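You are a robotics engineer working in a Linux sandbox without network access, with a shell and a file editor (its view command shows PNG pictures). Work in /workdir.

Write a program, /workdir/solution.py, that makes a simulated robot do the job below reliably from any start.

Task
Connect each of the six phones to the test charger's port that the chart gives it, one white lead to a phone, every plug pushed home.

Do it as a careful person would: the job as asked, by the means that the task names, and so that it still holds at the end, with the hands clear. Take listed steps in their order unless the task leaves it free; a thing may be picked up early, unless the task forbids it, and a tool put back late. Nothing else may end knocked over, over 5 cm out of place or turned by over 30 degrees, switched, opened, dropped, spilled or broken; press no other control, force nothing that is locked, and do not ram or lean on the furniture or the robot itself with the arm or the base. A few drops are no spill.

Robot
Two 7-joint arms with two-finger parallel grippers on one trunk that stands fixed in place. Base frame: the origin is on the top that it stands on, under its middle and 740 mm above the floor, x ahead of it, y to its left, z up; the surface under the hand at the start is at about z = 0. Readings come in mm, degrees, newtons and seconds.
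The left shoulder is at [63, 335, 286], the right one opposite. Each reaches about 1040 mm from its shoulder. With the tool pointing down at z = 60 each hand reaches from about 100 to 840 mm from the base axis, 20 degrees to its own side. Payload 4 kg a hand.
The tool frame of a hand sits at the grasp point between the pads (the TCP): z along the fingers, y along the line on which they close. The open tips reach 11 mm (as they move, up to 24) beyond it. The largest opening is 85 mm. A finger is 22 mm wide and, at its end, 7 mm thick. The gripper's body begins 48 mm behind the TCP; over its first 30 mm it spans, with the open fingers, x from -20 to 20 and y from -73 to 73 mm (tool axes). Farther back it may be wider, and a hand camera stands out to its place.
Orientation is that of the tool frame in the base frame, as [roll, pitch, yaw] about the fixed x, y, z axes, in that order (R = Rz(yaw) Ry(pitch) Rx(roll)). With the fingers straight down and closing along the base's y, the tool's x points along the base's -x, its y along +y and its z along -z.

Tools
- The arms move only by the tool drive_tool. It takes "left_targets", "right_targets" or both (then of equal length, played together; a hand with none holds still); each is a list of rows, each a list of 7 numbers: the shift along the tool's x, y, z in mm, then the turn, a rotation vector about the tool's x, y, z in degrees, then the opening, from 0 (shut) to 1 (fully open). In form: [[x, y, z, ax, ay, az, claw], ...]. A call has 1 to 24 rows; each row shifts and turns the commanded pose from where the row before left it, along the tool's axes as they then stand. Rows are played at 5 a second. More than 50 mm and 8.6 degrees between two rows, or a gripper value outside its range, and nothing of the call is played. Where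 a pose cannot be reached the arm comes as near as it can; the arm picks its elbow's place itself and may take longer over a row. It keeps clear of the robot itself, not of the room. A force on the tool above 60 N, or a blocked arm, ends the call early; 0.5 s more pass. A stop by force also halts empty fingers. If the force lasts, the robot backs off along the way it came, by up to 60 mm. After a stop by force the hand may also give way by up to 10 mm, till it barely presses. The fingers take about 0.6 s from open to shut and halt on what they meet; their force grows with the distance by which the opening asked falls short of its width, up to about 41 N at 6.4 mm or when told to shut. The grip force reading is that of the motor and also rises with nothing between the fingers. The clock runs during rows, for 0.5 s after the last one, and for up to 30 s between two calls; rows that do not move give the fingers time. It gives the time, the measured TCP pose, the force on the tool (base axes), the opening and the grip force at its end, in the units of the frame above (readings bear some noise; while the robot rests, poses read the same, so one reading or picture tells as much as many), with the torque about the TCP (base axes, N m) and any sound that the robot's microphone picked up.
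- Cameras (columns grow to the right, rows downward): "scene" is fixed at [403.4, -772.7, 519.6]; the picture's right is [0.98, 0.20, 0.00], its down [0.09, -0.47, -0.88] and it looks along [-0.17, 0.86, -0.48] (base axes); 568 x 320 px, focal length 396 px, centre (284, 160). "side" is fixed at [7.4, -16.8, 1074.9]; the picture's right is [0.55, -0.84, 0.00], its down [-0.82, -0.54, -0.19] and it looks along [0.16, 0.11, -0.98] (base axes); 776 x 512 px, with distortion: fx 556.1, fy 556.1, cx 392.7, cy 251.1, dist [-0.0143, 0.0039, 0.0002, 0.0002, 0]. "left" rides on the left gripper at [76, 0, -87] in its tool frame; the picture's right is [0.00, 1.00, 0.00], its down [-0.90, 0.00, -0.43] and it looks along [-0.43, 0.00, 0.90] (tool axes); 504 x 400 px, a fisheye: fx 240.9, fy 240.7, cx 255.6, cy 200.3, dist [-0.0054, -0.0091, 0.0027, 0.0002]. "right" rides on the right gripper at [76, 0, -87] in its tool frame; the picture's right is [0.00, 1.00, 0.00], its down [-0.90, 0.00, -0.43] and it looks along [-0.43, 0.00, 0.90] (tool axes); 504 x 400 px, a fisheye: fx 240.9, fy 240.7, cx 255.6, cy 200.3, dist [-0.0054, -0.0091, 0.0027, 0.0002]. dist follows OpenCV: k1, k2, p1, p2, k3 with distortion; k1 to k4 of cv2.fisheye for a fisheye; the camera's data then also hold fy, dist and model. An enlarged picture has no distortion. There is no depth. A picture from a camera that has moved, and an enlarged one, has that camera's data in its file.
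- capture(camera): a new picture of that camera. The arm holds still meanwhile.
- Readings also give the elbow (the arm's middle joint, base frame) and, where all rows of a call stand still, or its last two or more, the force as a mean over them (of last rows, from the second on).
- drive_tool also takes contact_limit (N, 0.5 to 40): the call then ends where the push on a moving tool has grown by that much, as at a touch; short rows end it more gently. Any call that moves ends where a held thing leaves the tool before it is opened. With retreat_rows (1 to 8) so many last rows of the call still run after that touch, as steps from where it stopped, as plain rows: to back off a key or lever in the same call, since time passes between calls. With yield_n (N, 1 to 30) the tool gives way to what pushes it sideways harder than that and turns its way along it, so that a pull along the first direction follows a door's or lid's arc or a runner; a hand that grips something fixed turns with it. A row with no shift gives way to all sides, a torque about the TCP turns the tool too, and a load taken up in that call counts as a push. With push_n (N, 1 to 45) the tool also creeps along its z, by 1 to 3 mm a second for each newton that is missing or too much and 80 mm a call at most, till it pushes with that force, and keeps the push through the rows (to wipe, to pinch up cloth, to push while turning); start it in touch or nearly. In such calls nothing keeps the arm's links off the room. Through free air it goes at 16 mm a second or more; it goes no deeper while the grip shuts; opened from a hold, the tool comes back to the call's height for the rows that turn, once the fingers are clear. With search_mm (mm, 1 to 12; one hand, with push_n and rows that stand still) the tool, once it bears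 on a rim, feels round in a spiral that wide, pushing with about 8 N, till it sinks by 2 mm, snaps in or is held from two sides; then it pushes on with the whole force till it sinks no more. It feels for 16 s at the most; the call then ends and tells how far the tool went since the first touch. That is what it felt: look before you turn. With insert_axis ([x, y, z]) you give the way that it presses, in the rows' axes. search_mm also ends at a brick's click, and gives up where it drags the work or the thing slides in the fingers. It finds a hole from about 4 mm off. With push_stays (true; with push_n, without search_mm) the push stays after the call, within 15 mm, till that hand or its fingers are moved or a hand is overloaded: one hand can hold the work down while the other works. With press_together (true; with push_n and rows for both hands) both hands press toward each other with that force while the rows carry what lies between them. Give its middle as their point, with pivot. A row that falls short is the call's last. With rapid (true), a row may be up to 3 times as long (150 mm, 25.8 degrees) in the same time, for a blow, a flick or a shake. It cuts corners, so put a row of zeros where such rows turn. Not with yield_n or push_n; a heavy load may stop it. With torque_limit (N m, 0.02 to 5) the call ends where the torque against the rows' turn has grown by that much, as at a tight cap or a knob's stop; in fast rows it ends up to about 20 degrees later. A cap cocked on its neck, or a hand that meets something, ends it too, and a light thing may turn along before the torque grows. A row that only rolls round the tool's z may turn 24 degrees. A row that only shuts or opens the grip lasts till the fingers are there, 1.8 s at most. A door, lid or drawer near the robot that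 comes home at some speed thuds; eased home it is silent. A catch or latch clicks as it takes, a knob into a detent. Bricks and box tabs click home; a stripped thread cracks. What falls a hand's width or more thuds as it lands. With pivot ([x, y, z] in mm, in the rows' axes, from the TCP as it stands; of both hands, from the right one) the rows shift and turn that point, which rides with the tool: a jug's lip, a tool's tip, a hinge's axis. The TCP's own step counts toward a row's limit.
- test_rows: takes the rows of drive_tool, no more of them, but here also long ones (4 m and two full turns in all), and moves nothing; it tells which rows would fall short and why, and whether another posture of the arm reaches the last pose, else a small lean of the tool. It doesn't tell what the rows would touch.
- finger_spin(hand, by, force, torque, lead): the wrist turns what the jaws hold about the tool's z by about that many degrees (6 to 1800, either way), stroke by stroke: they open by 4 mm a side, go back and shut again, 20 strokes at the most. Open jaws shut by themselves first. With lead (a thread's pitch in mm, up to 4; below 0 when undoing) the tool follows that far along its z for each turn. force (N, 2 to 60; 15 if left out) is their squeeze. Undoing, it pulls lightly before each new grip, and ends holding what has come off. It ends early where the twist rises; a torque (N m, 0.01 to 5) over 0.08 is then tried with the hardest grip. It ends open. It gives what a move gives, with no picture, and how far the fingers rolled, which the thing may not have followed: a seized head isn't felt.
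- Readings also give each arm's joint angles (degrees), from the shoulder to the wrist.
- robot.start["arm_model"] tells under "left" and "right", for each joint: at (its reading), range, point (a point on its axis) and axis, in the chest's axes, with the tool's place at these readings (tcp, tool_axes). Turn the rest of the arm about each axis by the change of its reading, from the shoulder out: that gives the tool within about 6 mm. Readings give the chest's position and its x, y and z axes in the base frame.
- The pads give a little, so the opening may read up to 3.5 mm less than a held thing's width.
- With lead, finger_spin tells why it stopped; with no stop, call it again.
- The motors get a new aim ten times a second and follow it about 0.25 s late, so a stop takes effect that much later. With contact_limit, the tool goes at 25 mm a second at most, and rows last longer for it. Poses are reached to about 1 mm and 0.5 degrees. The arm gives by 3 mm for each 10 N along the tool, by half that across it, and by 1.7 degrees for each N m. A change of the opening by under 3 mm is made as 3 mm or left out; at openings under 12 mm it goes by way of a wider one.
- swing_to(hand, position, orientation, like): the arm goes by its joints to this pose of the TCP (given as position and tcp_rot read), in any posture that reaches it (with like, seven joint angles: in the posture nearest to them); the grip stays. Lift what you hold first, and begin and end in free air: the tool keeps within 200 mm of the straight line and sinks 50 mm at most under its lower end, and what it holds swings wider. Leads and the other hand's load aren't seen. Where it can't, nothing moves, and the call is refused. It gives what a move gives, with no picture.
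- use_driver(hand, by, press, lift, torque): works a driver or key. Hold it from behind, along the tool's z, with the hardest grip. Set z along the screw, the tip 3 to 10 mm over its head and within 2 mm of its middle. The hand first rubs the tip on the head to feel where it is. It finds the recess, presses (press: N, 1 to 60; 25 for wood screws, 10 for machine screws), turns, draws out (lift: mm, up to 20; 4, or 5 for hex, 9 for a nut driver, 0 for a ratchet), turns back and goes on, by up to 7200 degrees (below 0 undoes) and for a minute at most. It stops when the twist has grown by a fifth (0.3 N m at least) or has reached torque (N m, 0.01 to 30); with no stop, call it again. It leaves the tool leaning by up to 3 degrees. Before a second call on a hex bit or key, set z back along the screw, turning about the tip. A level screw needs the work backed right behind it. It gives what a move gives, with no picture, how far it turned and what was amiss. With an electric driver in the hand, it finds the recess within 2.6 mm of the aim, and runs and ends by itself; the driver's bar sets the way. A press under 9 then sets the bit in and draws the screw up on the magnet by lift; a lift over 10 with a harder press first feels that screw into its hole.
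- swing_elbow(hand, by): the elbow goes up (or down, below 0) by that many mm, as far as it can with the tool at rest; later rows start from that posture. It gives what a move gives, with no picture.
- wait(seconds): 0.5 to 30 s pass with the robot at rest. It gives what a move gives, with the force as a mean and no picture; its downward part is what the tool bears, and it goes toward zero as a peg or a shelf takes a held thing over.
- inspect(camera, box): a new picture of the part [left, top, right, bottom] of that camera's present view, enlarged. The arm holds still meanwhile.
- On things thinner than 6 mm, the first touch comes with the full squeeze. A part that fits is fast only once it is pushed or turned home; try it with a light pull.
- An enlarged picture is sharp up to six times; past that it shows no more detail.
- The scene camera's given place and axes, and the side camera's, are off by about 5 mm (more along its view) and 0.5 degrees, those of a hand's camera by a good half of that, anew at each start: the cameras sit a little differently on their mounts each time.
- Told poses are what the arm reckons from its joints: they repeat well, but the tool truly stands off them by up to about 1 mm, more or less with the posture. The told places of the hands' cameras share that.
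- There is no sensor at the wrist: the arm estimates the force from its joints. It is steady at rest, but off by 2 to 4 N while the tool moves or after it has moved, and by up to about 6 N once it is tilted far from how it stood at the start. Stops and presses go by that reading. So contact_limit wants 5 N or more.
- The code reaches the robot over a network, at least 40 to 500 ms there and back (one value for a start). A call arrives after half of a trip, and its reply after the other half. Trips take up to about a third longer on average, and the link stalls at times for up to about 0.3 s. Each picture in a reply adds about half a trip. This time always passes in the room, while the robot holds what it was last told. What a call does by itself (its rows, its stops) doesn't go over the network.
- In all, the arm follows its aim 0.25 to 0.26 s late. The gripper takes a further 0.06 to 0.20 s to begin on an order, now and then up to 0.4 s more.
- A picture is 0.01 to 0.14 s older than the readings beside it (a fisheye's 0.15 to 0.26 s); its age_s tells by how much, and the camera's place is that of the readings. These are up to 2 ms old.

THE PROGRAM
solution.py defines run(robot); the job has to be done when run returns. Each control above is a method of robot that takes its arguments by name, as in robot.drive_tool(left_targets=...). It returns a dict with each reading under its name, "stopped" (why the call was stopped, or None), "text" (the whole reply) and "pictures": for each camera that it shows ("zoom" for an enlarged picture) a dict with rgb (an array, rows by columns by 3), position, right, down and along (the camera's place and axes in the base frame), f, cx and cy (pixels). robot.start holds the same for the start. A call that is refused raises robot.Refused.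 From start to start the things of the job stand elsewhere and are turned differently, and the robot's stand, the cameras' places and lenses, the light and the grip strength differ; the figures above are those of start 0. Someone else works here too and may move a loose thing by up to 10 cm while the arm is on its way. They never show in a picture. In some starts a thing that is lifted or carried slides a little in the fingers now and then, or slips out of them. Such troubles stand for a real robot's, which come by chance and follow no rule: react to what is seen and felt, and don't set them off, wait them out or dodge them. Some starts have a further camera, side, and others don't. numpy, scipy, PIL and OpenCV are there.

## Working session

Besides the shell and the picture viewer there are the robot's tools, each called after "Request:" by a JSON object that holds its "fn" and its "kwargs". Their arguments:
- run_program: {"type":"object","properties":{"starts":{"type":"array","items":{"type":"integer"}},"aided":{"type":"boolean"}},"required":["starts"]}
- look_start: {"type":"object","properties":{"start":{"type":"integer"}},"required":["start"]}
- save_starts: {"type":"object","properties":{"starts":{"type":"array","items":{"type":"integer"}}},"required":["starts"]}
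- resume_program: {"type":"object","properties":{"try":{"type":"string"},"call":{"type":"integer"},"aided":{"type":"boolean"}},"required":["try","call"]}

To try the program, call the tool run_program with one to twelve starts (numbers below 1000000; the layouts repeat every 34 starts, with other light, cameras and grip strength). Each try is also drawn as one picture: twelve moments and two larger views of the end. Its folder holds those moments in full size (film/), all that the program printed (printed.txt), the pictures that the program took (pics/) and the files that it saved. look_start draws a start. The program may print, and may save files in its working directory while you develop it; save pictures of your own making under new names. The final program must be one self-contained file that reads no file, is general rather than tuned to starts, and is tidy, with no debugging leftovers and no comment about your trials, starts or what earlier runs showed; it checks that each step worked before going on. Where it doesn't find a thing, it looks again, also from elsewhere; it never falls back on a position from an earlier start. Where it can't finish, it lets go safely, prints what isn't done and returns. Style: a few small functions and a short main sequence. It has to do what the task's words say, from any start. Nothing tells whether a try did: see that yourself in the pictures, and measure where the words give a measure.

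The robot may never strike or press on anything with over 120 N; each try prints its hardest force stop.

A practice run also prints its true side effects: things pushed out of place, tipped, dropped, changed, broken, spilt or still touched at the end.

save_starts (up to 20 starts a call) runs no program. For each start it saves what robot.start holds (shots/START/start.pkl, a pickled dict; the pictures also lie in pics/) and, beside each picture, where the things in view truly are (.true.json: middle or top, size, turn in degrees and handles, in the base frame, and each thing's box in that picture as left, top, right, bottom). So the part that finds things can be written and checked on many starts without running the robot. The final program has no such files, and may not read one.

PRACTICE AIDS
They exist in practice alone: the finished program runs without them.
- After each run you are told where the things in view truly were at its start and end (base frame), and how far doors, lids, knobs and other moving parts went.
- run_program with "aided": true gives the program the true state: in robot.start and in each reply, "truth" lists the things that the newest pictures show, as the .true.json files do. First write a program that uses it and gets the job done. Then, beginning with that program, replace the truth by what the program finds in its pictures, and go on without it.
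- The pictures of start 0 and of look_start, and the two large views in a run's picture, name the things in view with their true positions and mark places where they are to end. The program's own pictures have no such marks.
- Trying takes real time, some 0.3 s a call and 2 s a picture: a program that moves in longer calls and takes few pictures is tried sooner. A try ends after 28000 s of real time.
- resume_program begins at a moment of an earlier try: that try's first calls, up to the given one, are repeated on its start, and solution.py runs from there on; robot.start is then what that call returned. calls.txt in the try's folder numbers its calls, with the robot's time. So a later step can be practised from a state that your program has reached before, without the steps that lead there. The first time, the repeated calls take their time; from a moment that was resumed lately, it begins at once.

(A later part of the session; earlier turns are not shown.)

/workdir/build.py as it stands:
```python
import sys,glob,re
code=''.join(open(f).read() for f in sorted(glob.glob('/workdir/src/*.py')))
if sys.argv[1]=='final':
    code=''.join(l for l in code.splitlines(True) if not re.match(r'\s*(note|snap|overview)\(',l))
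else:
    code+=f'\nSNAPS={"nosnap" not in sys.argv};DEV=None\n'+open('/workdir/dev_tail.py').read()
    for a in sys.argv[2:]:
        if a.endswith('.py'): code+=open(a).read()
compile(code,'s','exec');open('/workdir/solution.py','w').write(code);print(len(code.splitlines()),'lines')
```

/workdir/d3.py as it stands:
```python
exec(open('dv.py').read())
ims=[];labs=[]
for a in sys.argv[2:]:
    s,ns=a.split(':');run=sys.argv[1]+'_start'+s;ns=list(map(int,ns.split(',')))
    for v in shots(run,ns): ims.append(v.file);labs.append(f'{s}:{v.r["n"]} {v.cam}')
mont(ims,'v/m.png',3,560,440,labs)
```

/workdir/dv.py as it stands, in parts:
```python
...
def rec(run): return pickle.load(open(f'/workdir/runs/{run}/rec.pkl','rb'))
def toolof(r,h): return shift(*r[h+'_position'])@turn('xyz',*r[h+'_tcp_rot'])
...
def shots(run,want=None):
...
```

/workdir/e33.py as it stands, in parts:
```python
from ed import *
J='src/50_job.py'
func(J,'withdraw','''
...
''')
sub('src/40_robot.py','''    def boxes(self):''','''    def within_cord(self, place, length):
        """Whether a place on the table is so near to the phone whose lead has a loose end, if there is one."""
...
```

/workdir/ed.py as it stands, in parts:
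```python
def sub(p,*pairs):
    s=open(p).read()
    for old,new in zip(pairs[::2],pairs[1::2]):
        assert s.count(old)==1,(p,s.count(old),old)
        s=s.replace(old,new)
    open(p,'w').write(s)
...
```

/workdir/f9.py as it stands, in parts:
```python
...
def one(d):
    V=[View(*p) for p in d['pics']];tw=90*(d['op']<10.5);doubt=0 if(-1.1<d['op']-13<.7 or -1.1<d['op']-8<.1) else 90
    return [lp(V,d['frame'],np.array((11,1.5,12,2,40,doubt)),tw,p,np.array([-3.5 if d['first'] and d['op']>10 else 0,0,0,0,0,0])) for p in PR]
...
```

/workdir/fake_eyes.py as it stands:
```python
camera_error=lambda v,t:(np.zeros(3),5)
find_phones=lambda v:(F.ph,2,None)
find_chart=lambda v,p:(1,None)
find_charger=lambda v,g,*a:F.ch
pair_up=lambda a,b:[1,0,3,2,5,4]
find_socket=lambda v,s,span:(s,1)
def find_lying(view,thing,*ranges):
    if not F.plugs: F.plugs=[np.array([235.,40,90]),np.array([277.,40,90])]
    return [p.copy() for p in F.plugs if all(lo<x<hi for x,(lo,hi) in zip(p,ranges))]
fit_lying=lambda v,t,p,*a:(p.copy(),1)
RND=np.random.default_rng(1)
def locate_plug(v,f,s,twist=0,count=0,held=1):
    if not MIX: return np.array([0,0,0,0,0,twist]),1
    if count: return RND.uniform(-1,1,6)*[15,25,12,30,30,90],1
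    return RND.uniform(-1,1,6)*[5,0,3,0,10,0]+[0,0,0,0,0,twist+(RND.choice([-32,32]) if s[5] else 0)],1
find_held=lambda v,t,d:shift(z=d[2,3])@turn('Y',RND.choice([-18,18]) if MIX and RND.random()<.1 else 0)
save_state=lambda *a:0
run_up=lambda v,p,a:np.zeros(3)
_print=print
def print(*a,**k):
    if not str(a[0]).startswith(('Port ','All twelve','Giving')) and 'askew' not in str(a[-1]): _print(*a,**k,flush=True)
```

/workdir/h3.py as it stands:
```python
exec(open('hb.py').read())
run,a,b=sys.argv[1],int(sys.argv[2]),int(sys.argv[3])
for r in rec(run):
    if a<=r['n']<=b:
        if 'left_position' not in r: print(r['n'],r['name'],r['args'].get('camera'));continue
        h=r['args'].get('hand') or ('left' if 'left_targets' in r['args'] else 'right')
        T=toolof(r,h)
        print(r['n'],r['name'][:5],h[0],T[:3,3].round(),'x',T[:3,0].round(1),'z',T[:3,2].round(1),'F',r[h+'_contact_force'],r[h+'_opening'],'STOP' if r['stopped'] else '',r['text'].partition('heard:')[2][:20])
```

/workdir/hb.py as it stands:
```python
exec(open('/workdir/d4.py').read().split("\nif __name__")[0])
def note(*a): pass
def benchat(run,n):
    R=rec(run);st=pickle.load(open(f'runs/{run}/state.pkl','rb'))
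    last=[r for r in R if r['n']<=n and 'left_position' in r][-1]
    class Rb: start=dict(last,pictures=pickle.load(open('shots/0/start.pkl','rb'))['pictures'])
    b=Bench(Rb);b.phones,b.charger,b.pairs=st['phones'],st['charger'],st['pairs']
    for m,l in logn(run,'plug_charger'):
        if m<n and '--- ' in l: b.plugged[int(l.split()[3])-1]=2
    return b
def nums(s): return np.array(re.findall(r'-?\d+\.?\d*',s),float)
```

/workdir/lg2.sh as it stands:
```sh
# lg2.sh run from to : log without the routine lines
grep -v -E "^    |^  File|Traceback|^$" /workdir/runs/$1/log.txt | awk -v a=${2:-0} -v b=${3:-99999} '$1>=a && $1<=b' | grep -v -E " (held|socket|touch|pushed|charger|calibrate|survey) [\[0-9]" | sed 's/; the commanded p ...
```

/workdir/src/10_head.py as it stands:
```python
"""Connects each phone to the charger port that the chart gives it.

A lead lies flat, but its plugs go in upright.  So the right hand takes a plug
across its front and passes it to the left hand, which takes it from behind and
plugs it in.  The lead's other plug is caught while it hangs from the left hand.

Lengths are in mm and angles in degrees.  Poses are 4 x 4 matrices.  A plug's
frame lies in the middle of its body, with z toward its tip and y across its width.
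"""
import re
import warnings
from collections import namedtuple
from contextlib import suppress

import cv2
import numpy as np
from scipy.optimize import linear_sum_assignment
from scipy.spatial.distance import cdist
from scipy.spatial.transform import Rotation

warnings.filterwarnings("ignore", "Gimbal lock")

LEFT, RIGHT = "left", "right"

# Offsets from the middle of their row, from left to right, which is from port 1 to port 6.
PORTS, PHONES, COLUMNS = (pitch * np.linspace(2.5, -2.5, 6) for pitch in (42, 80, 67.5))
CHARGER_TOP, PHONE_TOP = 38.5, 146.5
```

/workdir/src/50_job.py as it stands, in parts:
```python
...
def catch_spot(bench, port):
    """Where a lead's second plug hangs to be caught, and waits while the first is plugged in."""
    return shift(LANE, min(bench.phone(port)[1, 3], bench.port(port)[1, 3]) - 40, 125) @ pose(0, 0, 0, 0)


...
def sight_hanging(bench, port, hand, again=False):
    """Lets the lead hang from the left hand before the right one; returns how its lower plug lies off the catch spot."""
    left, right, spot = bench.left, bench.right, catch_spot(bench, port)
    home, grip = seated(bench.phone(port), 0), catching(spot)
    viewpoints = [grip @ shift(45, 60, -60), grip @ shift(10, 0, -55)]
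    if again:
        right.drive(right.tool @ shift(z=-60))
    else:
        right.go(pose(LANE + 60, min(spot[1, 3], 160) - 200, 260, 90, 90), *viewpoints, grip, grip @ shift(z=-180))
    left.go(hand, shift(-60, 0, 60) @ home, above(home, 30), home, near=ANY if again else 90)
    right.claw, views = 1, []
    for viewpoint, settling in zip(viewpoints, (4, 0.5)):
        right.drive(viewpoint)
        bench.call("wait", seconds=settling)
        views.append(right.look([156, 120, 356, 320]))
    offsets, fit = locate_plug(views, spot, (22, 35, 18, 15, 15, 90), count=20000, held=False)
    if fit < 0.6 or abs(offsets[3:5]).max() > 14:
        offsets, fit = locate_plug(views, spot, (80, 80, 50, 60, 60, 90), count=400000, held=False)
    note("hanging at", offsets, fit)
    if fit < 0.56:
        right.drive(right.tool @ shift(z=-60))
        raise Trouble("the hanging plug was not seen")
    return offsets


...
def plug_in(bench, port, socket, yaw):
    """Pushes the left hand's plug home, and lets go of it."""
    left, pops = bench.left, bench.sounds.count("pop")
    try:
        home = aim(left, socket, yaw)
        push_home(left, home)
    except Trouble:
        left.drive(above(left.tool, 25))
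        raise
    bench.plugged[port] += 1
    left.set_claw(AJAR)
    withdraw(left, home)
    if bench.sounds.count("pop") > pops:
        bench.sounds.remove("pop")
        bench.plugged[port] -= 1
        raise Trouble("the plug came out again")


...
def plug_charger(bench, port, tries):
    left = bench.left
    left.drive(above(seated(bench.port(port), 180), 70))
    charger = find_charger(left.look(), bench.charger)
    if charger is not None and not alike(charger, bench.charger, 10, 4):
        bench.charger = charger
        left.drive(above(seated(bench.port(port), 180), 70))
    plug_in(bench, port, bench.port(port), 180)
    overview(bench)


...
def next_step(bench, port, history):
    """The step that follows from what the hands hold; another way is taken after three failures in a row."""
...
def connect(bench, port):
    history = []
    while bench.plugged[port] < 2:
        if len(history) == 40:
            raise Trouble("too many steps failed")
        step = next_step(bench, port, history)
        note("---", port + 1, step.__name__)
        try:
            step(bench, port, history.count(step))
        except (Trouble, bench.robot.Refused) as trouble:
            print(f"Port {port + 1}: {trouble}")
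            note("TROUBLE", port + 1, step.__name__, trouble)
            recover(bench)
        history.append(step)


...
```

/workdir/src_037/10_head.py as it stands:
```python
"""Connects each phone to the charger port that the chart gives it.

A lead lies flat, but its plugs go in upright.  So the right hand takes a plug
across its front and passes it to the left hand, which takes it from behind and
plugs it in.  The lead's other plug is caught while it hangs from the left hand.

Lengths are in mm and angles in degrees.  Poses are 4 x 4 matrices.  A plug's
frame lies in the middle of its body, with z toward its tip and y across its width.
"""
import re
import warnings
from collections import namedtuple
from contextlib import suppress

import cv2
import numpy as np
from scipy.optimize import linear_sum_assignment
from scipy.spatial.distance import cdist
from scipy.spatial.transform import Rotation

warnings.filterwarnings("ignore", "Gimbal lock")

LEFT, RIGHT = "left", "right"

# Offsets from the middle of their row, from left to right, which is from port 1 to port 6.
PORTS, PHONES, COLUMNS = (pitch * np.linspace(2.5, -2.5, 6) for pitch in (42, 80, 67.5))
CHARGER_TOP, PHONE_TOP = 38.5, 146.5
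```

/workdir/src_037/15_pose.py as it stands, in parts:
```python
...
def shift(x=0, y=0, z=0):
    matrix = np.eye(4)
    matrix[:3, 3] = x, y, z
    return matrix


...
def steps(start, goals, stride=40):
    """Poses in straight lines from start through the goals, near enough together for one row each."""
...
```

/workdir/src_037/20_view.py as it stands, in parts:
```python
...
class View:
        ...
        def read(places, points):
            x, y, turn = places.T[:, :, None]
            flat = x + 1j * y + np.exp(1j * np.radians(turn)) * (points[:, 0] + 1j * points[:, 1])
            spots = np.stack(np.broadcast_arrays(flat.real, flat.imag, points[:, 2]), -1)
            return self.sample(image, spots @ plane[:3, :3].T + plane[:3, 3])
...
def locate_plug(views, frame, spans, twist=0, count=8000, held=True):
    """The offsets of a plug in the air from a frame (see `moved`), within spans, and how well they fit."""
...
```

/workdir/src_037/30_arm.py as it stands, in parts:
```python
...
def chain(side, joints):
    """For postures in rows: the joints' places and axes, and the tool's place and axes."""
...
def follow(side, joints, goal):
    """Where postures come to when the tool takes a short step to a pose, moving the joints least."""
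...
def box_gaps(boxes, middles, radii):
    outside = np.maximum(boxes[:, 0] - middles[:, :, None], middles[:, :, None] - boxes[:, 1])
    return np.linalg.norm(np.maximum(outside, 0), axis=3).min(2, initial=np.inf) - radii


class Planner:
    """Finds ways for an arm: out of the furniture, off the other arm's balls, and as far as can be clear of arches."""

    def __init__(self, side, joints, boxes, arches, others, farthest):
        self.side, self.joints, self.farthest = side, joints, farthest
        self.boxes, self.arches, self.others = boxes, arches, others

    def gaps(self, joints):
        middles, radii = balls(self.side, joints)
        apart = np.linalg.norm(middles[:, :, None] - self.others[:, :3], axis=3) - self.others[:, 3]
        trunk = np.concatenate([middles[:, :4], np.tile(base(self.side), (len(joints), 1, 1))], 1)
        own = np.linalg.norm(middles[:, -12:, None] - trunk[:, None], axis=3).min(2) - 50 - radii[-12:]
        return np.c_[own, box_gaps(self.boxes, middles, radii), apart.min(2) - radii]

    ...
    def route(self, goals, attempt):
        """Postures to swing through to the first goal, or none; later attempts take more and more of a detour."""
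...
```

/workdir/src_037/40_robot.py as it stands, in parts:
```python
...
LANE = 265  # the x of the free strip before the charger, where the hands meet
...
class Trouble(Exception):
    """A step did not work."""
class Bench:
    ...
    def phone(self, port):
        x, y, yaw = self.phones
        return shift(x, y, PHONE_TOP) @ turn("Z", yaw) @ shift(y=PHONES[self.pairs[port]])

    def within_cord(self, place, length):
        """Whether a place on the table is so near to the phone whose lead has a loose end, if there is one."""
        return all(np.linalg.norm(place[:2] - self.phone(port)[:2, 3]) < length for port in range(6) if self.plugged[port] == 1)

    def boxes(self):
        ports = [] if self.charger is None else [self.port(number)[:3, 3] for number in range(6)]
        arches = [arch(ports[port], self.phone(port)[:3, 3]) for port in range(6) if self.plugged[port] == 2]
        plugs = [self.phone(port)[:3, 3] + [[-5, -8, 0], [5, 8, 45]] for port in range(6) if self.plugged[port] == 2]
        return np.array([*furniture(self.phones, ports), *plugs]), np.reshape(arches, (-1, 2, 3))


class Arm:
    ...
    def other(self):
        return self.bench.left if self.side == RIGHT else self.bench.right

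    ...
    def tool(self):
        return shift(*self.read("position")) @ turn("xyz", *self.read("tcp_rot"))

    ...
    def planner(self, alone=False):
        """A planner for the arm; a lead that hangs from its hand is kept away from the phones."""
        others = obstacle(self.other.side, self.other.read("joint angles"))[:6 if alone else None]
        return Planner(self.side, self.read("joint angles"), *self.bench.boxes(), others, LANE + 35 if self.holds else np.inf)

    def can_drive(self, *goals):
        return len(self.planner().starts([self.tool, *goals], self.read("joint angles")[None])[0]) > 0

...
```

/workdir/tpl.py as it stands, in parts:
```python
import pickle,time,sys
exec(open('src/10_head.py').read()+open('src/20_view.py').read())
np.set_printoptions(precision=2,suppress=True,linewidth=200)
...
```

View /workdir/v/m.png

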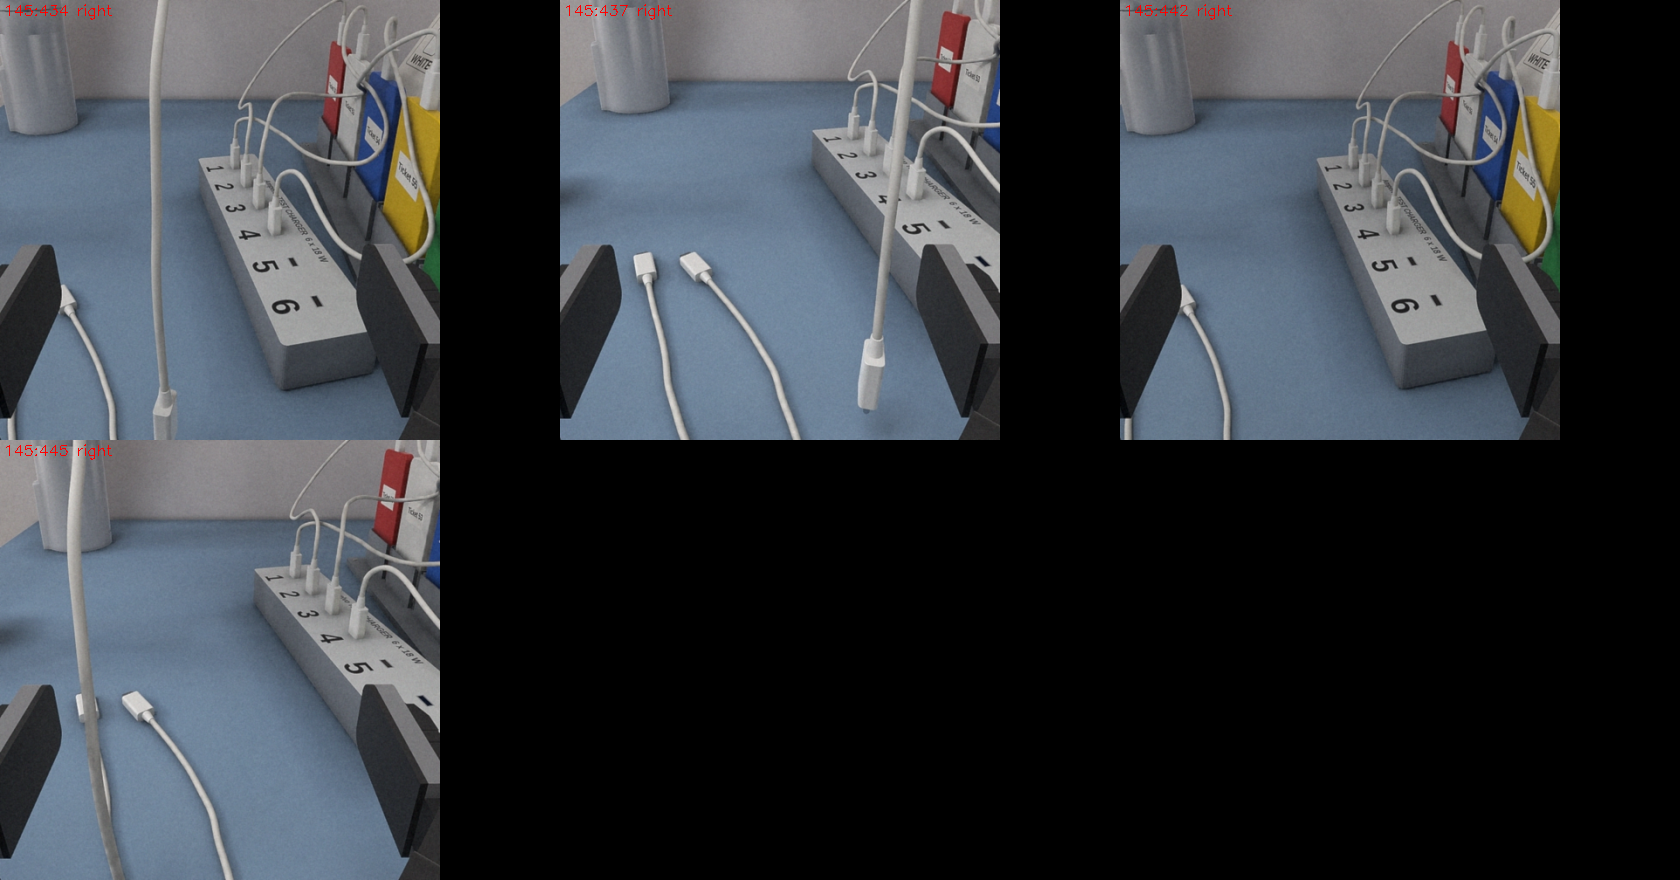

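```bash
cd /workdir && python3 - <<'E'
import glob,re,numpy as np
rows=[]
for f in sorted(glob.glob('runs/03[0-27]_*/log.txt')+glob.glob('runs/028_*/log.txt')):
    L=open(f).read().splitlines()
    for i,l in enumerate(L):
        if 'hanging at' in l:
            v=np.array(re.findall(r'-?\d+\.?\d*',l),float)
            ok='ok'
            for m in L[i+1:]:
                if ' --- ' in m: break
                if 'hanging at' in m: ok='again';break
                if 'TROUBLE' in m: ok='FAIL'
            rows.append((v[-1],v[2:8],ok,f.split('/')[1],int(v[0])))
rows.sort(key=lambda r:r[0])
print(len(rows))
for r in rows[:34]:
    if r[3]!='037_start145': print(r)
A=np.array([r[1] for r in rows if r[0]>0.65])
print(np.percentile(A,[0,1,5,50,95,99,100],axis=0).round(0))
print([ (r[3],r[4],r[1][:3]) for r in rows if abs(r[1][2])>28 and r[0]>0.63])
print([(r[3],r[4],r[0]) for r in rows if r[2]=='FAIL' and r[3]!='037_start145'])
E
bash lg2.sh 037_start145 660 800 150
```

```text
480
(np.float64(0.59), array([  3.3, -20.1,  -9.6,  32.2,  19.5, -90. ]), 'again', '031_start111', 298)
(np.float64(0.64), array([  9.1 , -21.7 , -13.8 ,   3.  ,   1.34,  55.1 ]), 'again', '028_start35', 53)
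(np.float64(0.66), array([  9.4 , -23.  , -13.3 ,   2.  ,   0.57,  50.3 ]), 'again', '030_start79', 53)
(np.float64(0.67), array([ -3.  , -11.6 ,  -4.7 ,   2.6 ,   0.15,   6.9 ]), 'ok', '028_start42', 45)
(np.float64(0.67), array([  0.69, -13.  ,  -8.4 ,   2.6 ,   0.53,   8.8 ]), 'ok', '030_start73', 41)
(np.float64(0.67), array([ 11.4 , -23.  , -11.  ,   2.6 ,   0.73,  57.1 ]), 'again', '031_start103', 55)
(np.float64(0.68), array([ -0.76,  -6.3 ,  -7.4 ,  17.1 ,  -3.6 , -13.9 ]), 'ok', '028_start50', 42)
(np.float64(0.68), array([  3.3 , -14.8 ,  -6.7 ,   0.81, -13.8 ,  11.4 ]), 'ok', '032_start132', 57)
(np.float64(0.69), array([  1.08, -12.4 ,  -6.  ,   3.5 ,   0.78,   6.  ]), 'ok', '028_start50', 131)
(np.float64(0.69), array([ 0.29, -9.8 , -6.1 ,  3.4 ,  0.44,  2.9 ]), 'ok', '028_start55', 43)
(np.float64(0.7), array([ -1.48, -13.5 ,  -1.8 ,   2.1 ,   1.8 ,   0.96]), 'ok', '030_start74', 41)
(np.float64(0.7), array([ 11.5 , -21.2 , -12.5 ,   2.5 ,   0.83,  51.5 ]), 'again', '030_start81', 54)
(np.float64(0.7), array([  1.42, -11.9 ,  -5.3 ,   2.3 ,   0.53,   8.6 ]), 'ok', '031_start114', 46)
(np.float64(0.7), array([  1.8 , -12.2 ,  -7.4 ,   2.4 ,   0.96,   8.7 ]), 'ok', '032_start135', 43)
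(np.float64(0.7), array([  0.23, -12.1 ,  -6.9 ,   3.  ,   0.63,   6.7 ]), 'ok', '037_start144', 46)
(np.float64(0.71), array([  0.4 , -12.7 ,  -6.4 ,   3.1 ,   0.89,  12.5 ]), 'ok', '028_start54', 44)
(np.float64(0.71), array([  8.6 , -21.2 , -12.9 ,   2.6 ,   0.64,  51.1 ]), 'again', '030_start90', 55)
(np.float64(0.71), array([  1.05,  -0.47,   0.03,  28.2 , -17.8 , -29.1 ]), 'ok', '032_start143', 230)
(np.float64(0.71), array([ 13.5 , -25.8 ,  -6.2 ,  -0.54,   2.1 ,  51.6 ]), 'again', '037_start147', 55)
(np.float64(0.72), array([ -3.4 ,   0.1 ,   0.95,  29.2 , -16.  , -23.2 ]), 'ok', '030_start75', 226)
(np.float64(0.72), array([ 1.90e+00, -2.37e+01, -8.60e+00, -4.00e-02, -0.00e+00,  5.01e+01]), 'again', '030_start93', 158)
(np.float64(0.72), array([ 10.2 , -24.5 , -12.  ,   0.96,   0.87,  58.1 ]), 'again', '032_start128', 55)
[[-11. -26. -17. -21. -33. -88.]
 [ -7. -24. -13.  -9. -15. -67.]
 [ -4. -20.  -9.  -1.  -4. -23.]
 [  0.  -7.  -2.   1.   0.   9.]
 [  8.   3.   6.   7.   2.  58.]
 [ 15.   8.   9.  15.   5.  80.]
 [ 23.   9.  15.  29.  36.  84.]]
[]
[]
666 1686 close [0.25 -0.25 0.00] 2.96
671 1692 ! heard: snap
678 1714 --- 5 take_lead
691 1762 plugs 3 ([413.0 37.0 -88.0] [234.0 -284.0 225.0] [201.0 -156.0 170.0])
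696 1793 pick [200.8 -155.9 170.4] ([200.6 -155.7 172.8]) 0.88 (250 left -12 180 0 0) [-0.00 0.00 0.00]
699 1798 closed left [7.7] [1.8 -1.00 4.5]
700 1802 --- 5 pass_back
706 1821 held by left [7.7] [-5.7 0.23 -0.22 -1.37 0.44 90.0] 0.46
708 1825 closed right [0.00]
710 1828 TROUBLE 5 pass_back the right hand did not get the plug
711 1830 --- 5 pass_back
717 1849 held by left [7.7] [-6.7 0.06 -0.73 1.27 0.17 90.0] 0.45
719 1854 closed right [0.00]
721 1857 TROUBLE 5 pass_back the right hand did not get the plug
722 1859 --- 5 pass_back
728 1878 held by left [7.7] [-6.6 0.06 -0.13 1.40 0.05 90.0] 0.46
730 1882 closed right [0.00]
732 1886 TROUBLE 5 pass_back the right hand did not get the plug
733 1888 --- 5 put_down
737 1903 --- 5 take_lead
749 1942 plugs 3 ([187.0 120.0 80.0] [239.0 -102.0 -34.0] [413.0 37.0 -88.0])
753 1959 pick [187.0 119.7 80.2] ([188.2 121.6 82.9]) 0.80 (0 right 14 0 0 0) [0.00 0.00 0.00]
756 1964 closed right [7.7] [-0.90 1.30 0.80]
757 1968 --- 5 pass_first_plug
763 1989 held by right [7.7] [1.7 0.23 2.0 -0.59 -8.1 90.0] 0.55
766 1995 closed left [13.3]
768 1997 --- 5 catch_second_plug
777 2017 hanging at [13.7 -10.5 10.3 10.4 -1.7 -48.8] 0.77
785 2030 hanging at [4.6 3.9 2.2 8.3 4.7 -5.8] 0.78
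787 2034 closed right [7.7]
788 2035 --- 5 plug_phone
797 2046 close [-0.44 0.46 0.00] 2.41
```

```bash
cd /workdir && python3 d3.py 037 145:696,705,706,716,717,753; python3 h3.py 037_start145 696 710
```

```text
696 capture left
697 drive l [ 212. -158.   39.] x [-1.   0.1  0. ] z [ 0.  0. -1.] F [1.5, 1.4, 1.1] 22.4  
698 drive l [ 213. -157.   24.] x [-1.   0.1 -0. ] z [ 0. -0. -1.] F [-0.1, 0.2, 4.0] 22.4  
699 drive l [ 213. -157.   25.] x [-1.   0.1 -0. ] z [ 0. -0. -1.] F [1.8, -1.0, 4.5] 7.7  
700 drive l [266. -38. 403.] x [-1.   0.1 -0. ] z [ 0. -0. -1.] F [1.1, 1.2, -0.8] 7.7  
701 swing l [239. 165. 410.] x [ 1. -0.  0.] z [ 0.  -0.5 -0.9] F [1.3, 0.2, 0.6] 7.7  
702 drive r [ 420. -335.  420.] x [ 0.9 -0.   0.3] z [ 0.3 -0.  -0.9] F [-0.7, 2.2, -1.0] 33.6  
703 swing r [265.  45. 455.] x [-1.  0.  0.] z [ 0.   0.9 -0.5] F [0.8, 0.8, 0.5] 33.6  
704 drive r [265.  88. 431.] x [-1.  0. -0.] z [ 0.   0.9 -0.5] F [0.3, 0.2, 0.1] 33.6  
705 inspect left
706 inspect right
707 drive r [266. 134. 397.] x [-1.  0.  0.] z [-0.   0.9 -0.5] F [-0.6, -8.0, 8.7] 34.6  
708 drive r [267. 135. 399.] x [-1.  0.  0.] z [-0.   0.9 -0.5] F [0.1, -8.2, 10.3] 0.0  
709 drive r [268. 133. 401.] x [-1. -0.  0.] z [-0.   0.9 -0.5] F [0.6, -1.7, 1.4] 34.3  
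710 drive r [265.  86. 425.] x [-1. -0.  0.] z [-0.   0.9 -0.5] F [-0.6, 1.5, 0.2] 33.9  
```

View /workdir/v/m.png

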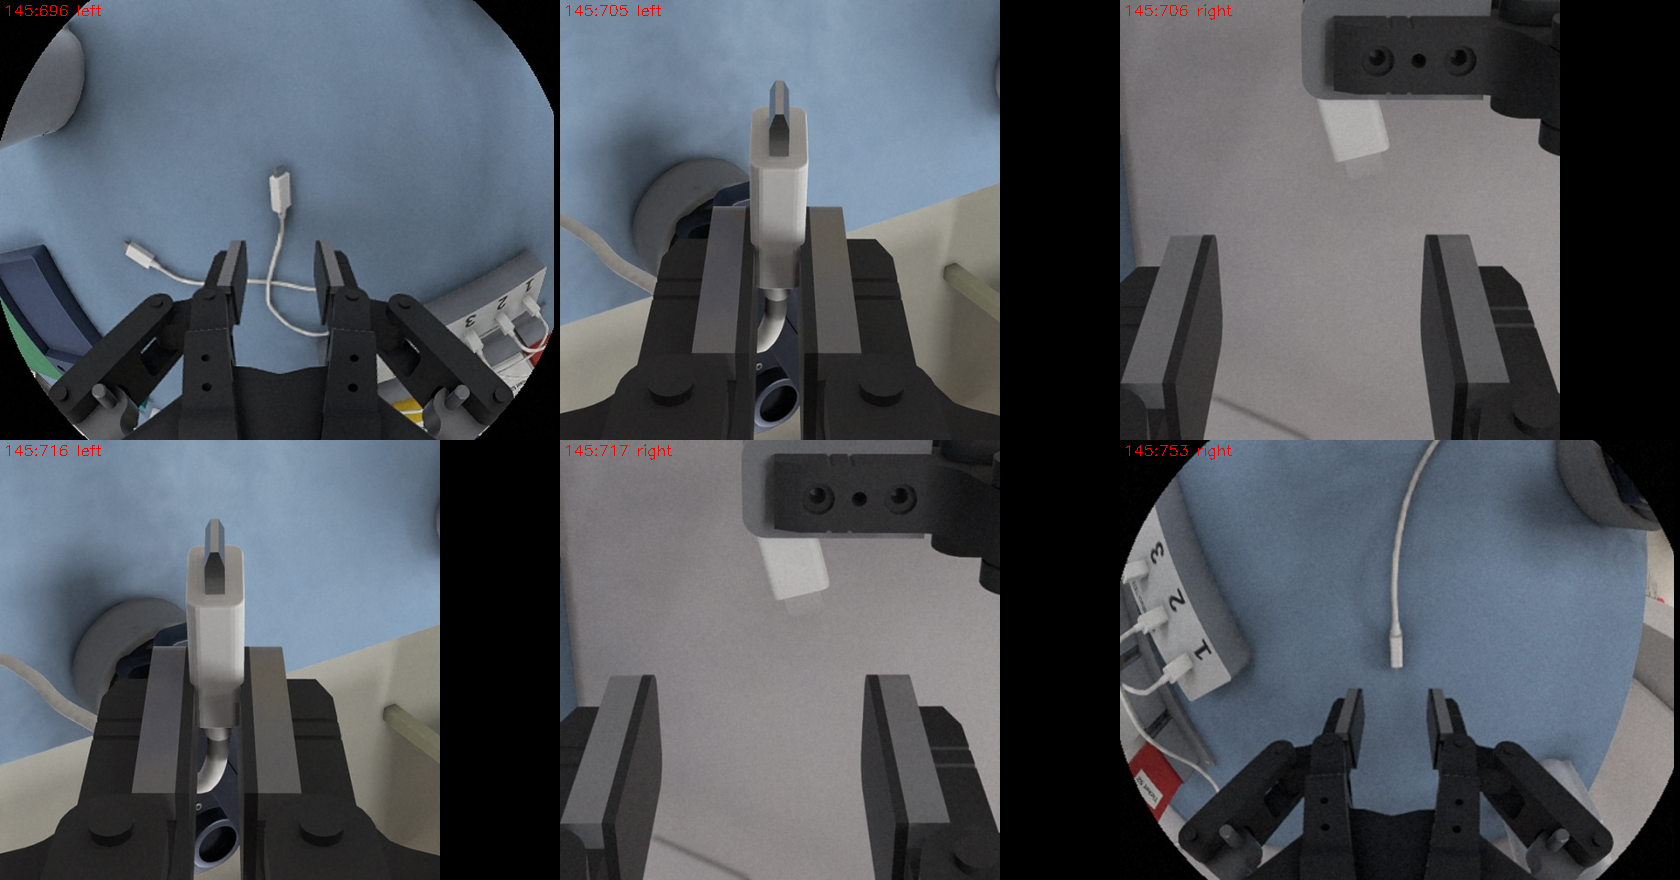

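```bash
cd /workdir && python3 - <<'E'
from ed import sub,func
sub('src/30_arm.py','''    """Finds ways for an arm: out of the furniture, off the other arm's balls, and as far as can be clear of arches."""

    def __init__(self, side, joints, boxes, arches, others, farthest):
        self.side, self.joints, self.farthest = side, joints, farthest
''','''    """Finds ways for an arm.

    They keep out of the boxes, off the other arm's balls, within a lead's length of what holds that lead's other end,
    and as far as can be clear of the arches.
    """

    def __init__(self, side, joints, boxes, arches, others, anchors, farthest):
        self.side, self.joints, self.anchors, self.farthest = side, joints, anchors, farthest
''')
sub('src/30_arm.py','return np.c_[own, box_gaps(','return np.c_[LEAD - cdist(middles[:, -1], self.anchors), own, box_gaps(')
sub('src/10_head.py','CHARGER_TOP, PHONE_TOP = 38.5, 146.5\n','CHARGER_TOP, PHONE_TOP = 38.5, 146.5\nLEAD = 400  # how far apart a lead\'s ends can be without a pull\n')
sub('src/40_robot.py','''    def within_cord(self, place, length):
        """Whether a place on the table is so near to the phone whose lead has a loose end, if there is one."""
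        return all(np.linalg.norm(place[:2] - self.phone(port)[:2, 3]) < length for port in range(6) if self.plugged[port] == 1)
''','''    def anchors(self):
        """The place of the phone whose lead has a loose end, if there is one."""
        return [self.phone(port)[:3, 3] for port in range(6) if self.plugged[port] == 1]

    def within_cord(self, place, length):
        return all(np.linalg.norm(place[:2] - anchor[:2]) < length for anchor in self.anchors())
''')
sub('src/40_robot.py','''        return Planner(self.side, self.read("joint angles"), *self.bench.boxes(), others, LANE + 35 if self.holds else np.inf)
''','''        anchors = self.bench.anchors() + [self.other.tool[:3, 3]] * int(self.other.holds) if self.holds else []
        return Planner(self.side, self.read("joint angles"), *self.bench.boxes(), others, np.reshape(anchors, (-1, 3)),
                       LANE + 35 if self.holds else np.inf)
''')
sub('src/50_job.py','''    left, pops = bench.left, bench.sounds.count("pop")
''','''    left = bench.left
''')
sub('src/50_job.py','''    if bench.sounds.count("pop") > pops:
        bench.sounds.remove("pop")
        bench.plugged[port] -= 1
        raise Trouble("the plug came out again")
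''','')
sub('src/50_job.py','''        step = next_step(bench, port, history)
''','''        step, pops = next_step(bench, port, history), bench.sounds.count("pop")
''')
sub('src/50_job.py','''        history.append(step)
''','''        if bench.sounds.count("pop") > pops and bench.plugged[port]:
            print(f"Port {port + 1}: a plug came out again, most likely the one that went in last")
            note("TROUBLE", port + 1, "popped")
            bench.sounds.remove("pop")
            bench.plugged[port] -= 1
        history.append(step)
''')
E
python3 build.py dev; head -12 d4.py; cat > i1.py <<'E'
exec(open('hb.py').read())
b=benchat('037_start149',217)
b.plugged=[2,1,0,0,0,0];b.left.claw=0;b.right.claw=.4
R=rec('037_start149');r=[x for x in R if x['n']==219][0]
hold=toolof(r,'left')
print(b.left.read('joint angles'),r['left_joint angles'], b.left.holds)
print('drive',b.left.can_drive(hold),b.left.can_drive(hold,hold@shift(z=-70)))
q=b.left.read('joint angles')[None]
for s in steps(b.left.tool,[hold,hold@shift(z=-70)]):
    q,ok=follow('left',q,s);g=b.left.planner().gaps(q)[:,:-8];print(q.round(),ok,g.min().round(),g.argmin())
for a in range(4):
    rt=b.left.planner().route([hold,hold@shift(z=-70)],a)
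    print(a,[(j.round(),chain('left',j[None])[2].round()) for j in rt])
E
python3 i1.py
```

```text
1376 lines
exec(open('dv.py').read())
def ortho(views,y0):
    P=grid(np.arange(520,-60,-1.5),np.arange(y0+480,y0-520,-1.5),[2]).reshape(-1,len(np.arange(y0+480,y0-520,-1.5)),3)
    best=np.full(P.shape[:2],-9.);out=np.zeros(P.shape,np.uint8)
    for v in views:
        d=P-v.position;c=(d@v.axes[:,2])/np.linalg.norm(d,axis=2);px=v.pixel(P)
        ok=(px[...,0]>5)&(px[...,0]<499)&(px[...,1]>2)&(px[...,1]<232+0*px[...,0])|((px[...,1]<300)&(abs(px[...,0]-255)<85))
        w=np.where(ok&(px[...,1]>2)&(c>0.45),100/np.linalg.norm(d,axis=2),-10)
        im=v.sample(v.picture['rgb'],P);m=w>best;out[m]=im[m];best[m]=w[m]
    return out
if __name__=='__main__':
    fs=[];labs=[]
[-82.2 -27.  -85.2 135.4 -35.6  52.2 -66.9] [39.1, 6.8, 6.7, 134.8, -1.1, 38.8, 148.1] True
drive False False
[[-79. -31. -84. 136. -40.  53. -73.]] [ True] 43.0 19
[[-79. -33. -83. 136. -41.  55. -77.]] [ True] 30.0 19
[[-80. -35. -82. 136. -43.  57. -82.]] [ True] 17.0 19
[[-80. -37. -81. 136. -44.  59. -87.]] [ True] 5.0 19
[[-81. -39. -80. 136. -45.  61. -91.]] [ True] -7.0 19
[[-82. -41. -79. 136. -47.  62. -96.]] [ True] -18.0 19
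[[ -82.  -43.  -78.  136.  -48.   64. -101.]] [ True] -28.0 19
[[ -83.  -45.  -77.  135.  -49.   66. -106.]] [ True] -36.0 19
[[ -83.  -47.  -77.  135.  -50.   68. -111.]] [ True] -38.0 19
[[ -84.  -49.  -76.  135.  -50.   70. -117.]] [ True] -36.0 19
[[ -85.  -50.  -75.  135.  -51.   72. -122.]] [ True] -33.0 19
[[ -85.  -52.  -74.  135.  -52.   74. -127.]] [ True] -30.0 19
[[ -86.  -54.  -73.  134.  -52.   76. -133.]] [ True] -27.0 19
[[ -86.  -56.  -72.  134.  -53.   78. -138.]] [ True] -24.0 19
[[ -84.  -53.  -67.  130.  -48.   81. -142.]] [ True] -39.0 19
[[ -81.  -51.  -62.  126.  -43.   86. -145.]] [ True] -51.0 19
0 [(array([-30.,   1., -62., 135., -17.,  51.,  36.]), array([[191., 170., 184.]])), (array([ 17.,   8., -19., 134.,   4.,  39., 141.]), array([[265., 196., 148.]]))]
1 [(array([  6., -16., -44., 142., -14.,  46.,  45.]), array([[151., 179., 183.]])), (array([ 46.,   8.,  13., 134.,  -2.,  39., 149.]), array([[265., 196., 148.]]))]
2 [(array([ -50.,    6., -116.,  142.,   17.,   30.,    4.]), array([[191., 121., 165.]])), (array([-30.,  27., -85., 134.,  36.,  50., 100.]), array([[265., 196., 148.]]))]
3 [(array([ -4., -11., -49., 113.,  -6.,  83.,  49.]), array([[184., 164., 311.]])), (array([ 46.,   8.,  13., 134.,  -2.,  39., 149.]), array([[265., 196., 148.]]))]
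```

```bash
cd /workdir && cat > i2.py <<'E'
exec(open('hb.py').read())
import time
b=benchat('037_start145',437)
spot=catch_spot(b,5)
for ns in ([434,437],[455,458],[476,479]):
  vs=list(shots('037_start145',ns))
  for sp in ((80,80,50,60,60,90),(80,80,80,60,60,90)):
    t=time.time();o,f=locate_plug(vs,spot,sp,count=400000,held=False);print(ns,o.round(),round(f,2),round(time.time()-t))
  o,f=locate_plug(vs,spot@shift(z=60),(30,40,30,15,15,90),count=40000,held=False);print('  low',o.round(),round(f,2))
print(spot.round())
E
python3 i2.py
```

```text
[434, 437] [ 73. -25. -38. -40.  -8.   2.] 0.6 21
[434, 437] [40. 36. 72.  1. -1. 10.] 0.77 17
  low [-24. -40.  22.  14.   7. -37.] 0.38
[455, 458] [ 72. -23. -39. -40.  -7.   1.] 0.6 14
[455, 458] [ 26.  11.  73.  -1.  -0. -50.] 0.78 13
  low [ 26.  11.  13.  -1.  -1. -49.] 0.78
[476, 479] [ 73. -25. -38. -37.  -7.   3.] 0.6 13
[476, 479] [ 75. -29. -34.  43.  10.   0.] 0.56 13
  low [-23. -40.  21.  13.   9. -37.] 0.37
[[   1.    0.    0.  265.]
 [   0.   -1.   -0. -166.]
 [   0.    0.   -1.  125.]
 [   0.    0.    0.    1.]]
```

```bash
cd /workdir && python3 - <<'E'
from ed import sub,func
sub('src/50_job.py','(80, 80, 50, 60, 60, 90), count=400000','(80, 80, 85, 60, 60, 90), count=500000')
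E
grep -E "plugs|pick|drag|TROUBLE|closed left|closed on" runs/037_start147/log.txt | grep -vE "closed left \[[0-9.]+\]$" | cut -c1-215 | sed -n 1,60p
```

```text
 17    54 plugs 3 ([371.0 517.0 251.0] [410.0 504.0 251.0] [241.0 407.0 -91.0] [199.0 406.0 -91.0] [158.0 438.0 -83.0] [116.0 432.0 -83.0] [231.0 138.0 96.0] [189.0 133.0 96.0] [302.0 43.0 90.0] [260.0 45.0 89.0] [3
 22    78 pick [370.8 517.4 250.9] ([372.5 518.9 251.2]) 0.94 (250 left -12 0 0 0) [-0.00 -0.00 0.00]
 25    82 closed left [12.8] [-0.60 0.10 1.7]
126   308 plugs 3 ([244.0 408.0 -90.0] [202.0 408.0 -91.0] [161.0 439.0 -82.0] [119.0 433.0 -83.0] [231.0 138.0 96.0] [189.0 134.0 96.0] [260.0 45.0 89.0] [302.0 45.0 90.0] [385.0 61.0 82.0] [425.0 56.0 82.0])
130   326 pick [244.1 408.1 -90.4] ([243.1 408.8 -89.9]) 0.95 (1005.00 right 0 180.00 -35.00 0.00) [0.00 -0.00 -0.00]
133   330 drag ([193.1 258.8 -89.9] (0 right 14 0 0 0)) 8
145   381 plugs 3 ([160.0 439.0 -82.0] [194.0 260.0 257.0] [137.0 317.0 246.0] [119.0 433.0 -82.0] [231.0 138.0 96.0] [189.0 134.0 95.0] [260.0 45.0 89.0] [302.0 44.0 90.0] [386.0 61.0 81.0] [426.0 55.0 82.0])
149   407 pick [160.4 438.9 -82.0] ([160.3 441.6 -82.0]) 0.95 (960.00 right 0 0.00 20.00 0.00) [0.00 -0.00 -0.00]
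152   411 drag ([210.3 291.6 -82.0] (0 right 14 0 0 0)) 8
165   460 plugs 3 ([172.0 260.0 239.0] [88.0 402.0 215.0] [134.0 316.0 244.0] [210.0 288.0 -92.0] [231.0 137.0 96.0] [189.0 133.0 96.0] [260.0 44.0 89.0] [302.0 43.0 90.0] [386.0 61.0 82.0] [426.0 56.0 83.0])
169   483 pick [134.1 315.7 244.2] ([134.5 314.7 246.0]) 0.96 (1075.00 right 0 0.00 35.00 -35.00) [-0.00 -0.00 0.00]
174   488 TROUBLE 2 take_lead the fingers did not get the plug
187   530 plugs 3 ([173.0 260.0 239.0] [134.0 315.0 244.0] [88.0 402.0 216.0] [210.0 288.0 -93.0] [231.0 138.0 96.0] [189.0 133.0 96.0] [260.0 44.0 89.0] [302.0 44.0 90.0] [385.0 62.0 82.0] [426.0 55.0 82.0])
192   553 pick [87.9 401.7 216.2] ([86.9 402.9 218.1]) 0.88 (1075.00 left 0 0.00 -35.00 -35.00) [-0.00 -0.00 0.00]
195   558 closed left [13.2] [0.40 -0.70 4.2]
195   558 drag ([236.9 352.9 218.1] (0 right 14 0 0 0)) 8
207   606 plugs 3 ([173.0 261.0 241.0] [133.0 314.0 243.0] [231.0 138.0 95.0] [189.0 134.0 96.0] [260.0 45.0 88.0] [303.0 44.0 89.0] [385.0 61.0 82.0] [426.0 55.0 82.0])
211   619 pick [385.3 61.4 81.6] ([387.9 61.9 83.2]) 0.96 (0 right 14 0 0 0) [0.00 0.00 0.00]
305   873 plugs 6 ([173.0 262.0 240.0] [133.0 315.0 244.0] [487.0 218.0 -86.0] [231.0 138.0 96.0] [189.0 134.0 95.0] [260.0 45.0 89.0] [302.0 44.0 87.0])
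311   915 pick [194.0 79.1 95.5] ([196.0 74.1 94.1]) 0.93 (900.00 right 0 180.00 0.00 0.00) [-0.00 0.00 0.00]
314   920 closed on cord 21 [0.00]
317   924 closed on cord 14 [0.00]
320   927 closed on cord 7 [0.00]
323   931 closed on cord 0 [2.7]
323   931 drag ([196.0 224.1 94.1] (0 right 14 0 0 0)) 8
335   978 plugs 3 ([284.0 224.0 71.0] [134.0 315.0 244.0] [197.0 282.0 89.0] [172.0 264.0 247.0] [488.0 219.0 -87.0] [260.0 45.0 89.0] [302.0 43.0 87.0])
339   993 pick [283.9 224.4 70.9] ([282.5 224.6 70.0]) 0.95 (0 right 14 0 0 0) [0.00 0.00 0.00]
398  1111 TROUBLE 4 plug_charger the plug sits askew in the fingers
454  1219 plugs 3 ([172.0 264.0 245.0] [133.0 314.0 243.0] [488.0 218.0 -87.0] [302.0 43.0 86.0] [260.0 45.0 88.0])
458  1241 pick [259.8 44.8 88.2] ([261.4 46.9 88.4]) 0.96 (0 right 14 0 0 0) [0.00 0.00 0.00]
518  1375 TROUBLE 3 plug_charger the plug sits askew in the fingers
582  1542 plugs 6 ([172.0 264.0 245.0] [134.0 315.0 243.0] [488.0 218.0 -87.0])
588  1590 pick [244.1 391.7 74.3] ([251.1 404.6 73.7]) 0.77 (960.00 right 0 0.00 -20.00 0.00) [0.00 0.00 0.00]
591  1596 closed on cord 21 [0.00]
594  1599 closed on cord 14 [0.00]
597  1602 closed on cord 7 [0.00]
600  1606 closed on cord 0 [2.3]
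600  1606 drag ([201.1 254.6 73.7] (0 right 14 0 0 0)) 8
622  1706 plugs 6 ([225.0 221.0 241.0] [170.0 264.0 246.0] [186.0 202.0 253.0] [131.0 313.0 241.0] [488.0 218.0 -87.0])
628  1735 pick [131.5 313.1 241.1] ([131.0 312.4 242.6]) 0.96 (1030.00 right 0 180.00 20.00 35.00) [-0.00 -0.00 0.00]
633  1741 TROUBLE 6 take_lead the fingers did not get the plug
647  1784 plugs 3 ([225.0 221.0 241.0] [170.0 264.0 246.0] [186.0 202.0 253.0] [131.0 313.0 241.0] [488.0 217.0 -87.0])
651  1804 pick [225.1 220.8 241.1] ([224.7 220.7 240.4]) 0.95 (0 right 14 0 0 0) [-0.00 -0.00 0.00]
655  1809 TROUBLE 6 take_lead stopped in row 5 (right hand): the held thing left the tool; the commanded pose is now the measured one
669  1850 plugs 3 ([217.0 197.0 254.0] [171.0 263.0 246.0] [186.0 202.0 255.0] [132.0 313.0 241.0] [488.0 217.0 -86.0])
673  1870 pick [217.2 196.9 254.0] ([217.1 197.8 253.9]) 0.94 (0 right 14 0 0 0) [-0.00 -0.00 0.00]
762  2064 plugs 3 ([171.0 263.0 245.0] [132.0 312.0 242.0])
766  2083 pick [171.0 263.1 245.1] ([169.5 261.6 245.9]) 0.94 (0 right 14 0 0 0) [-0.00 -0.00 0.00]
```

```bash
cd /workdir && python3 build.py dev && (timeout 560 python3 fake.py 2 5 11 13 -t | tail -5 & timeout 560 python3 fake.py 22 30 9 19 -t | tail -5; wait); cp -r src src_038
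```

```text
1376 lines
22 [492. 197.   0.] [369. 181.  12.] 10 T 1050 cpu 54 l r r r r r
30 [477. 191.   0.] [363. 183.   8.] 10 T 1050 cpu 55 l r r r r r
9 [467.  -2.   0.] [367.  -8.  14.] 12 T 1046 cpu 67 r r r r l r
19 [466.  -7.  -0.] [389.  -9.   2.] 10 T 1008 cpu 60 r r r r r r
   11 drag (array([198., 258., -89.]), Style(penalty=0, side='right', ahead=14, flip=0, tilt=0, skew=0)) 8
   11 drag (array([216., 534., -82.]), Style(penalty=250, side='left', ahead=-12, flip=0, tilt=0, skew=0)) 8
  11 take_lead/looks l swing room 10 (box1 ball13 at0) arm 575  [122. 515. 228.] [-14.  13.  71. 121. -11.  75.  -5.]
11 [469. 291.  -0.] [357. 306.  -1.] 12 T 1242 cpu 122 l rD rD rD lD l r r r r
13 [469. 192.   0.] [389. 180.   6.] 10 T 1063 cpu 62 l r l r r r
```

```bash
cd /workdir; ls -d src_038 runs/03[7-9]_* | tr '\n' ' '; diff -r src src_038 && echo same; (timeout 500 python3 fake.py 2 -t | tail -3 & timeout 500 python3 fake.py 5 -t | tail -3; wait); python3 build.py dev
```

```text
runs/037_start144 runs/037_start145 runs/037_start146 runs/037_start147 runs/037_start148 runs/037_start149 runs/037_start150 runs/037_start151 runs/037_start152 runs/037_start153 runs/037_start154 runs/037_start155 src_038 same
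2 [466.  -5.   0.] [354. -28.   0.] 12 T 1050 cpu 54 r r l r r l
   5 drag (array([172.,  78., -72.]), Style(penalty=0, side='right', ahead=14, flip=0, tilt=0, skew=0)) 8
   5 drag (array([182.,  65., -72.]), Style(penalty=0, side='right', ahead=14, flip=0, tilt=0, skew=0)) 8
5 [414.  44.   0.] [334.  37.  -6.] 10 T 1121 cpu 75 r rD r rD r r r r
1376 lines
```

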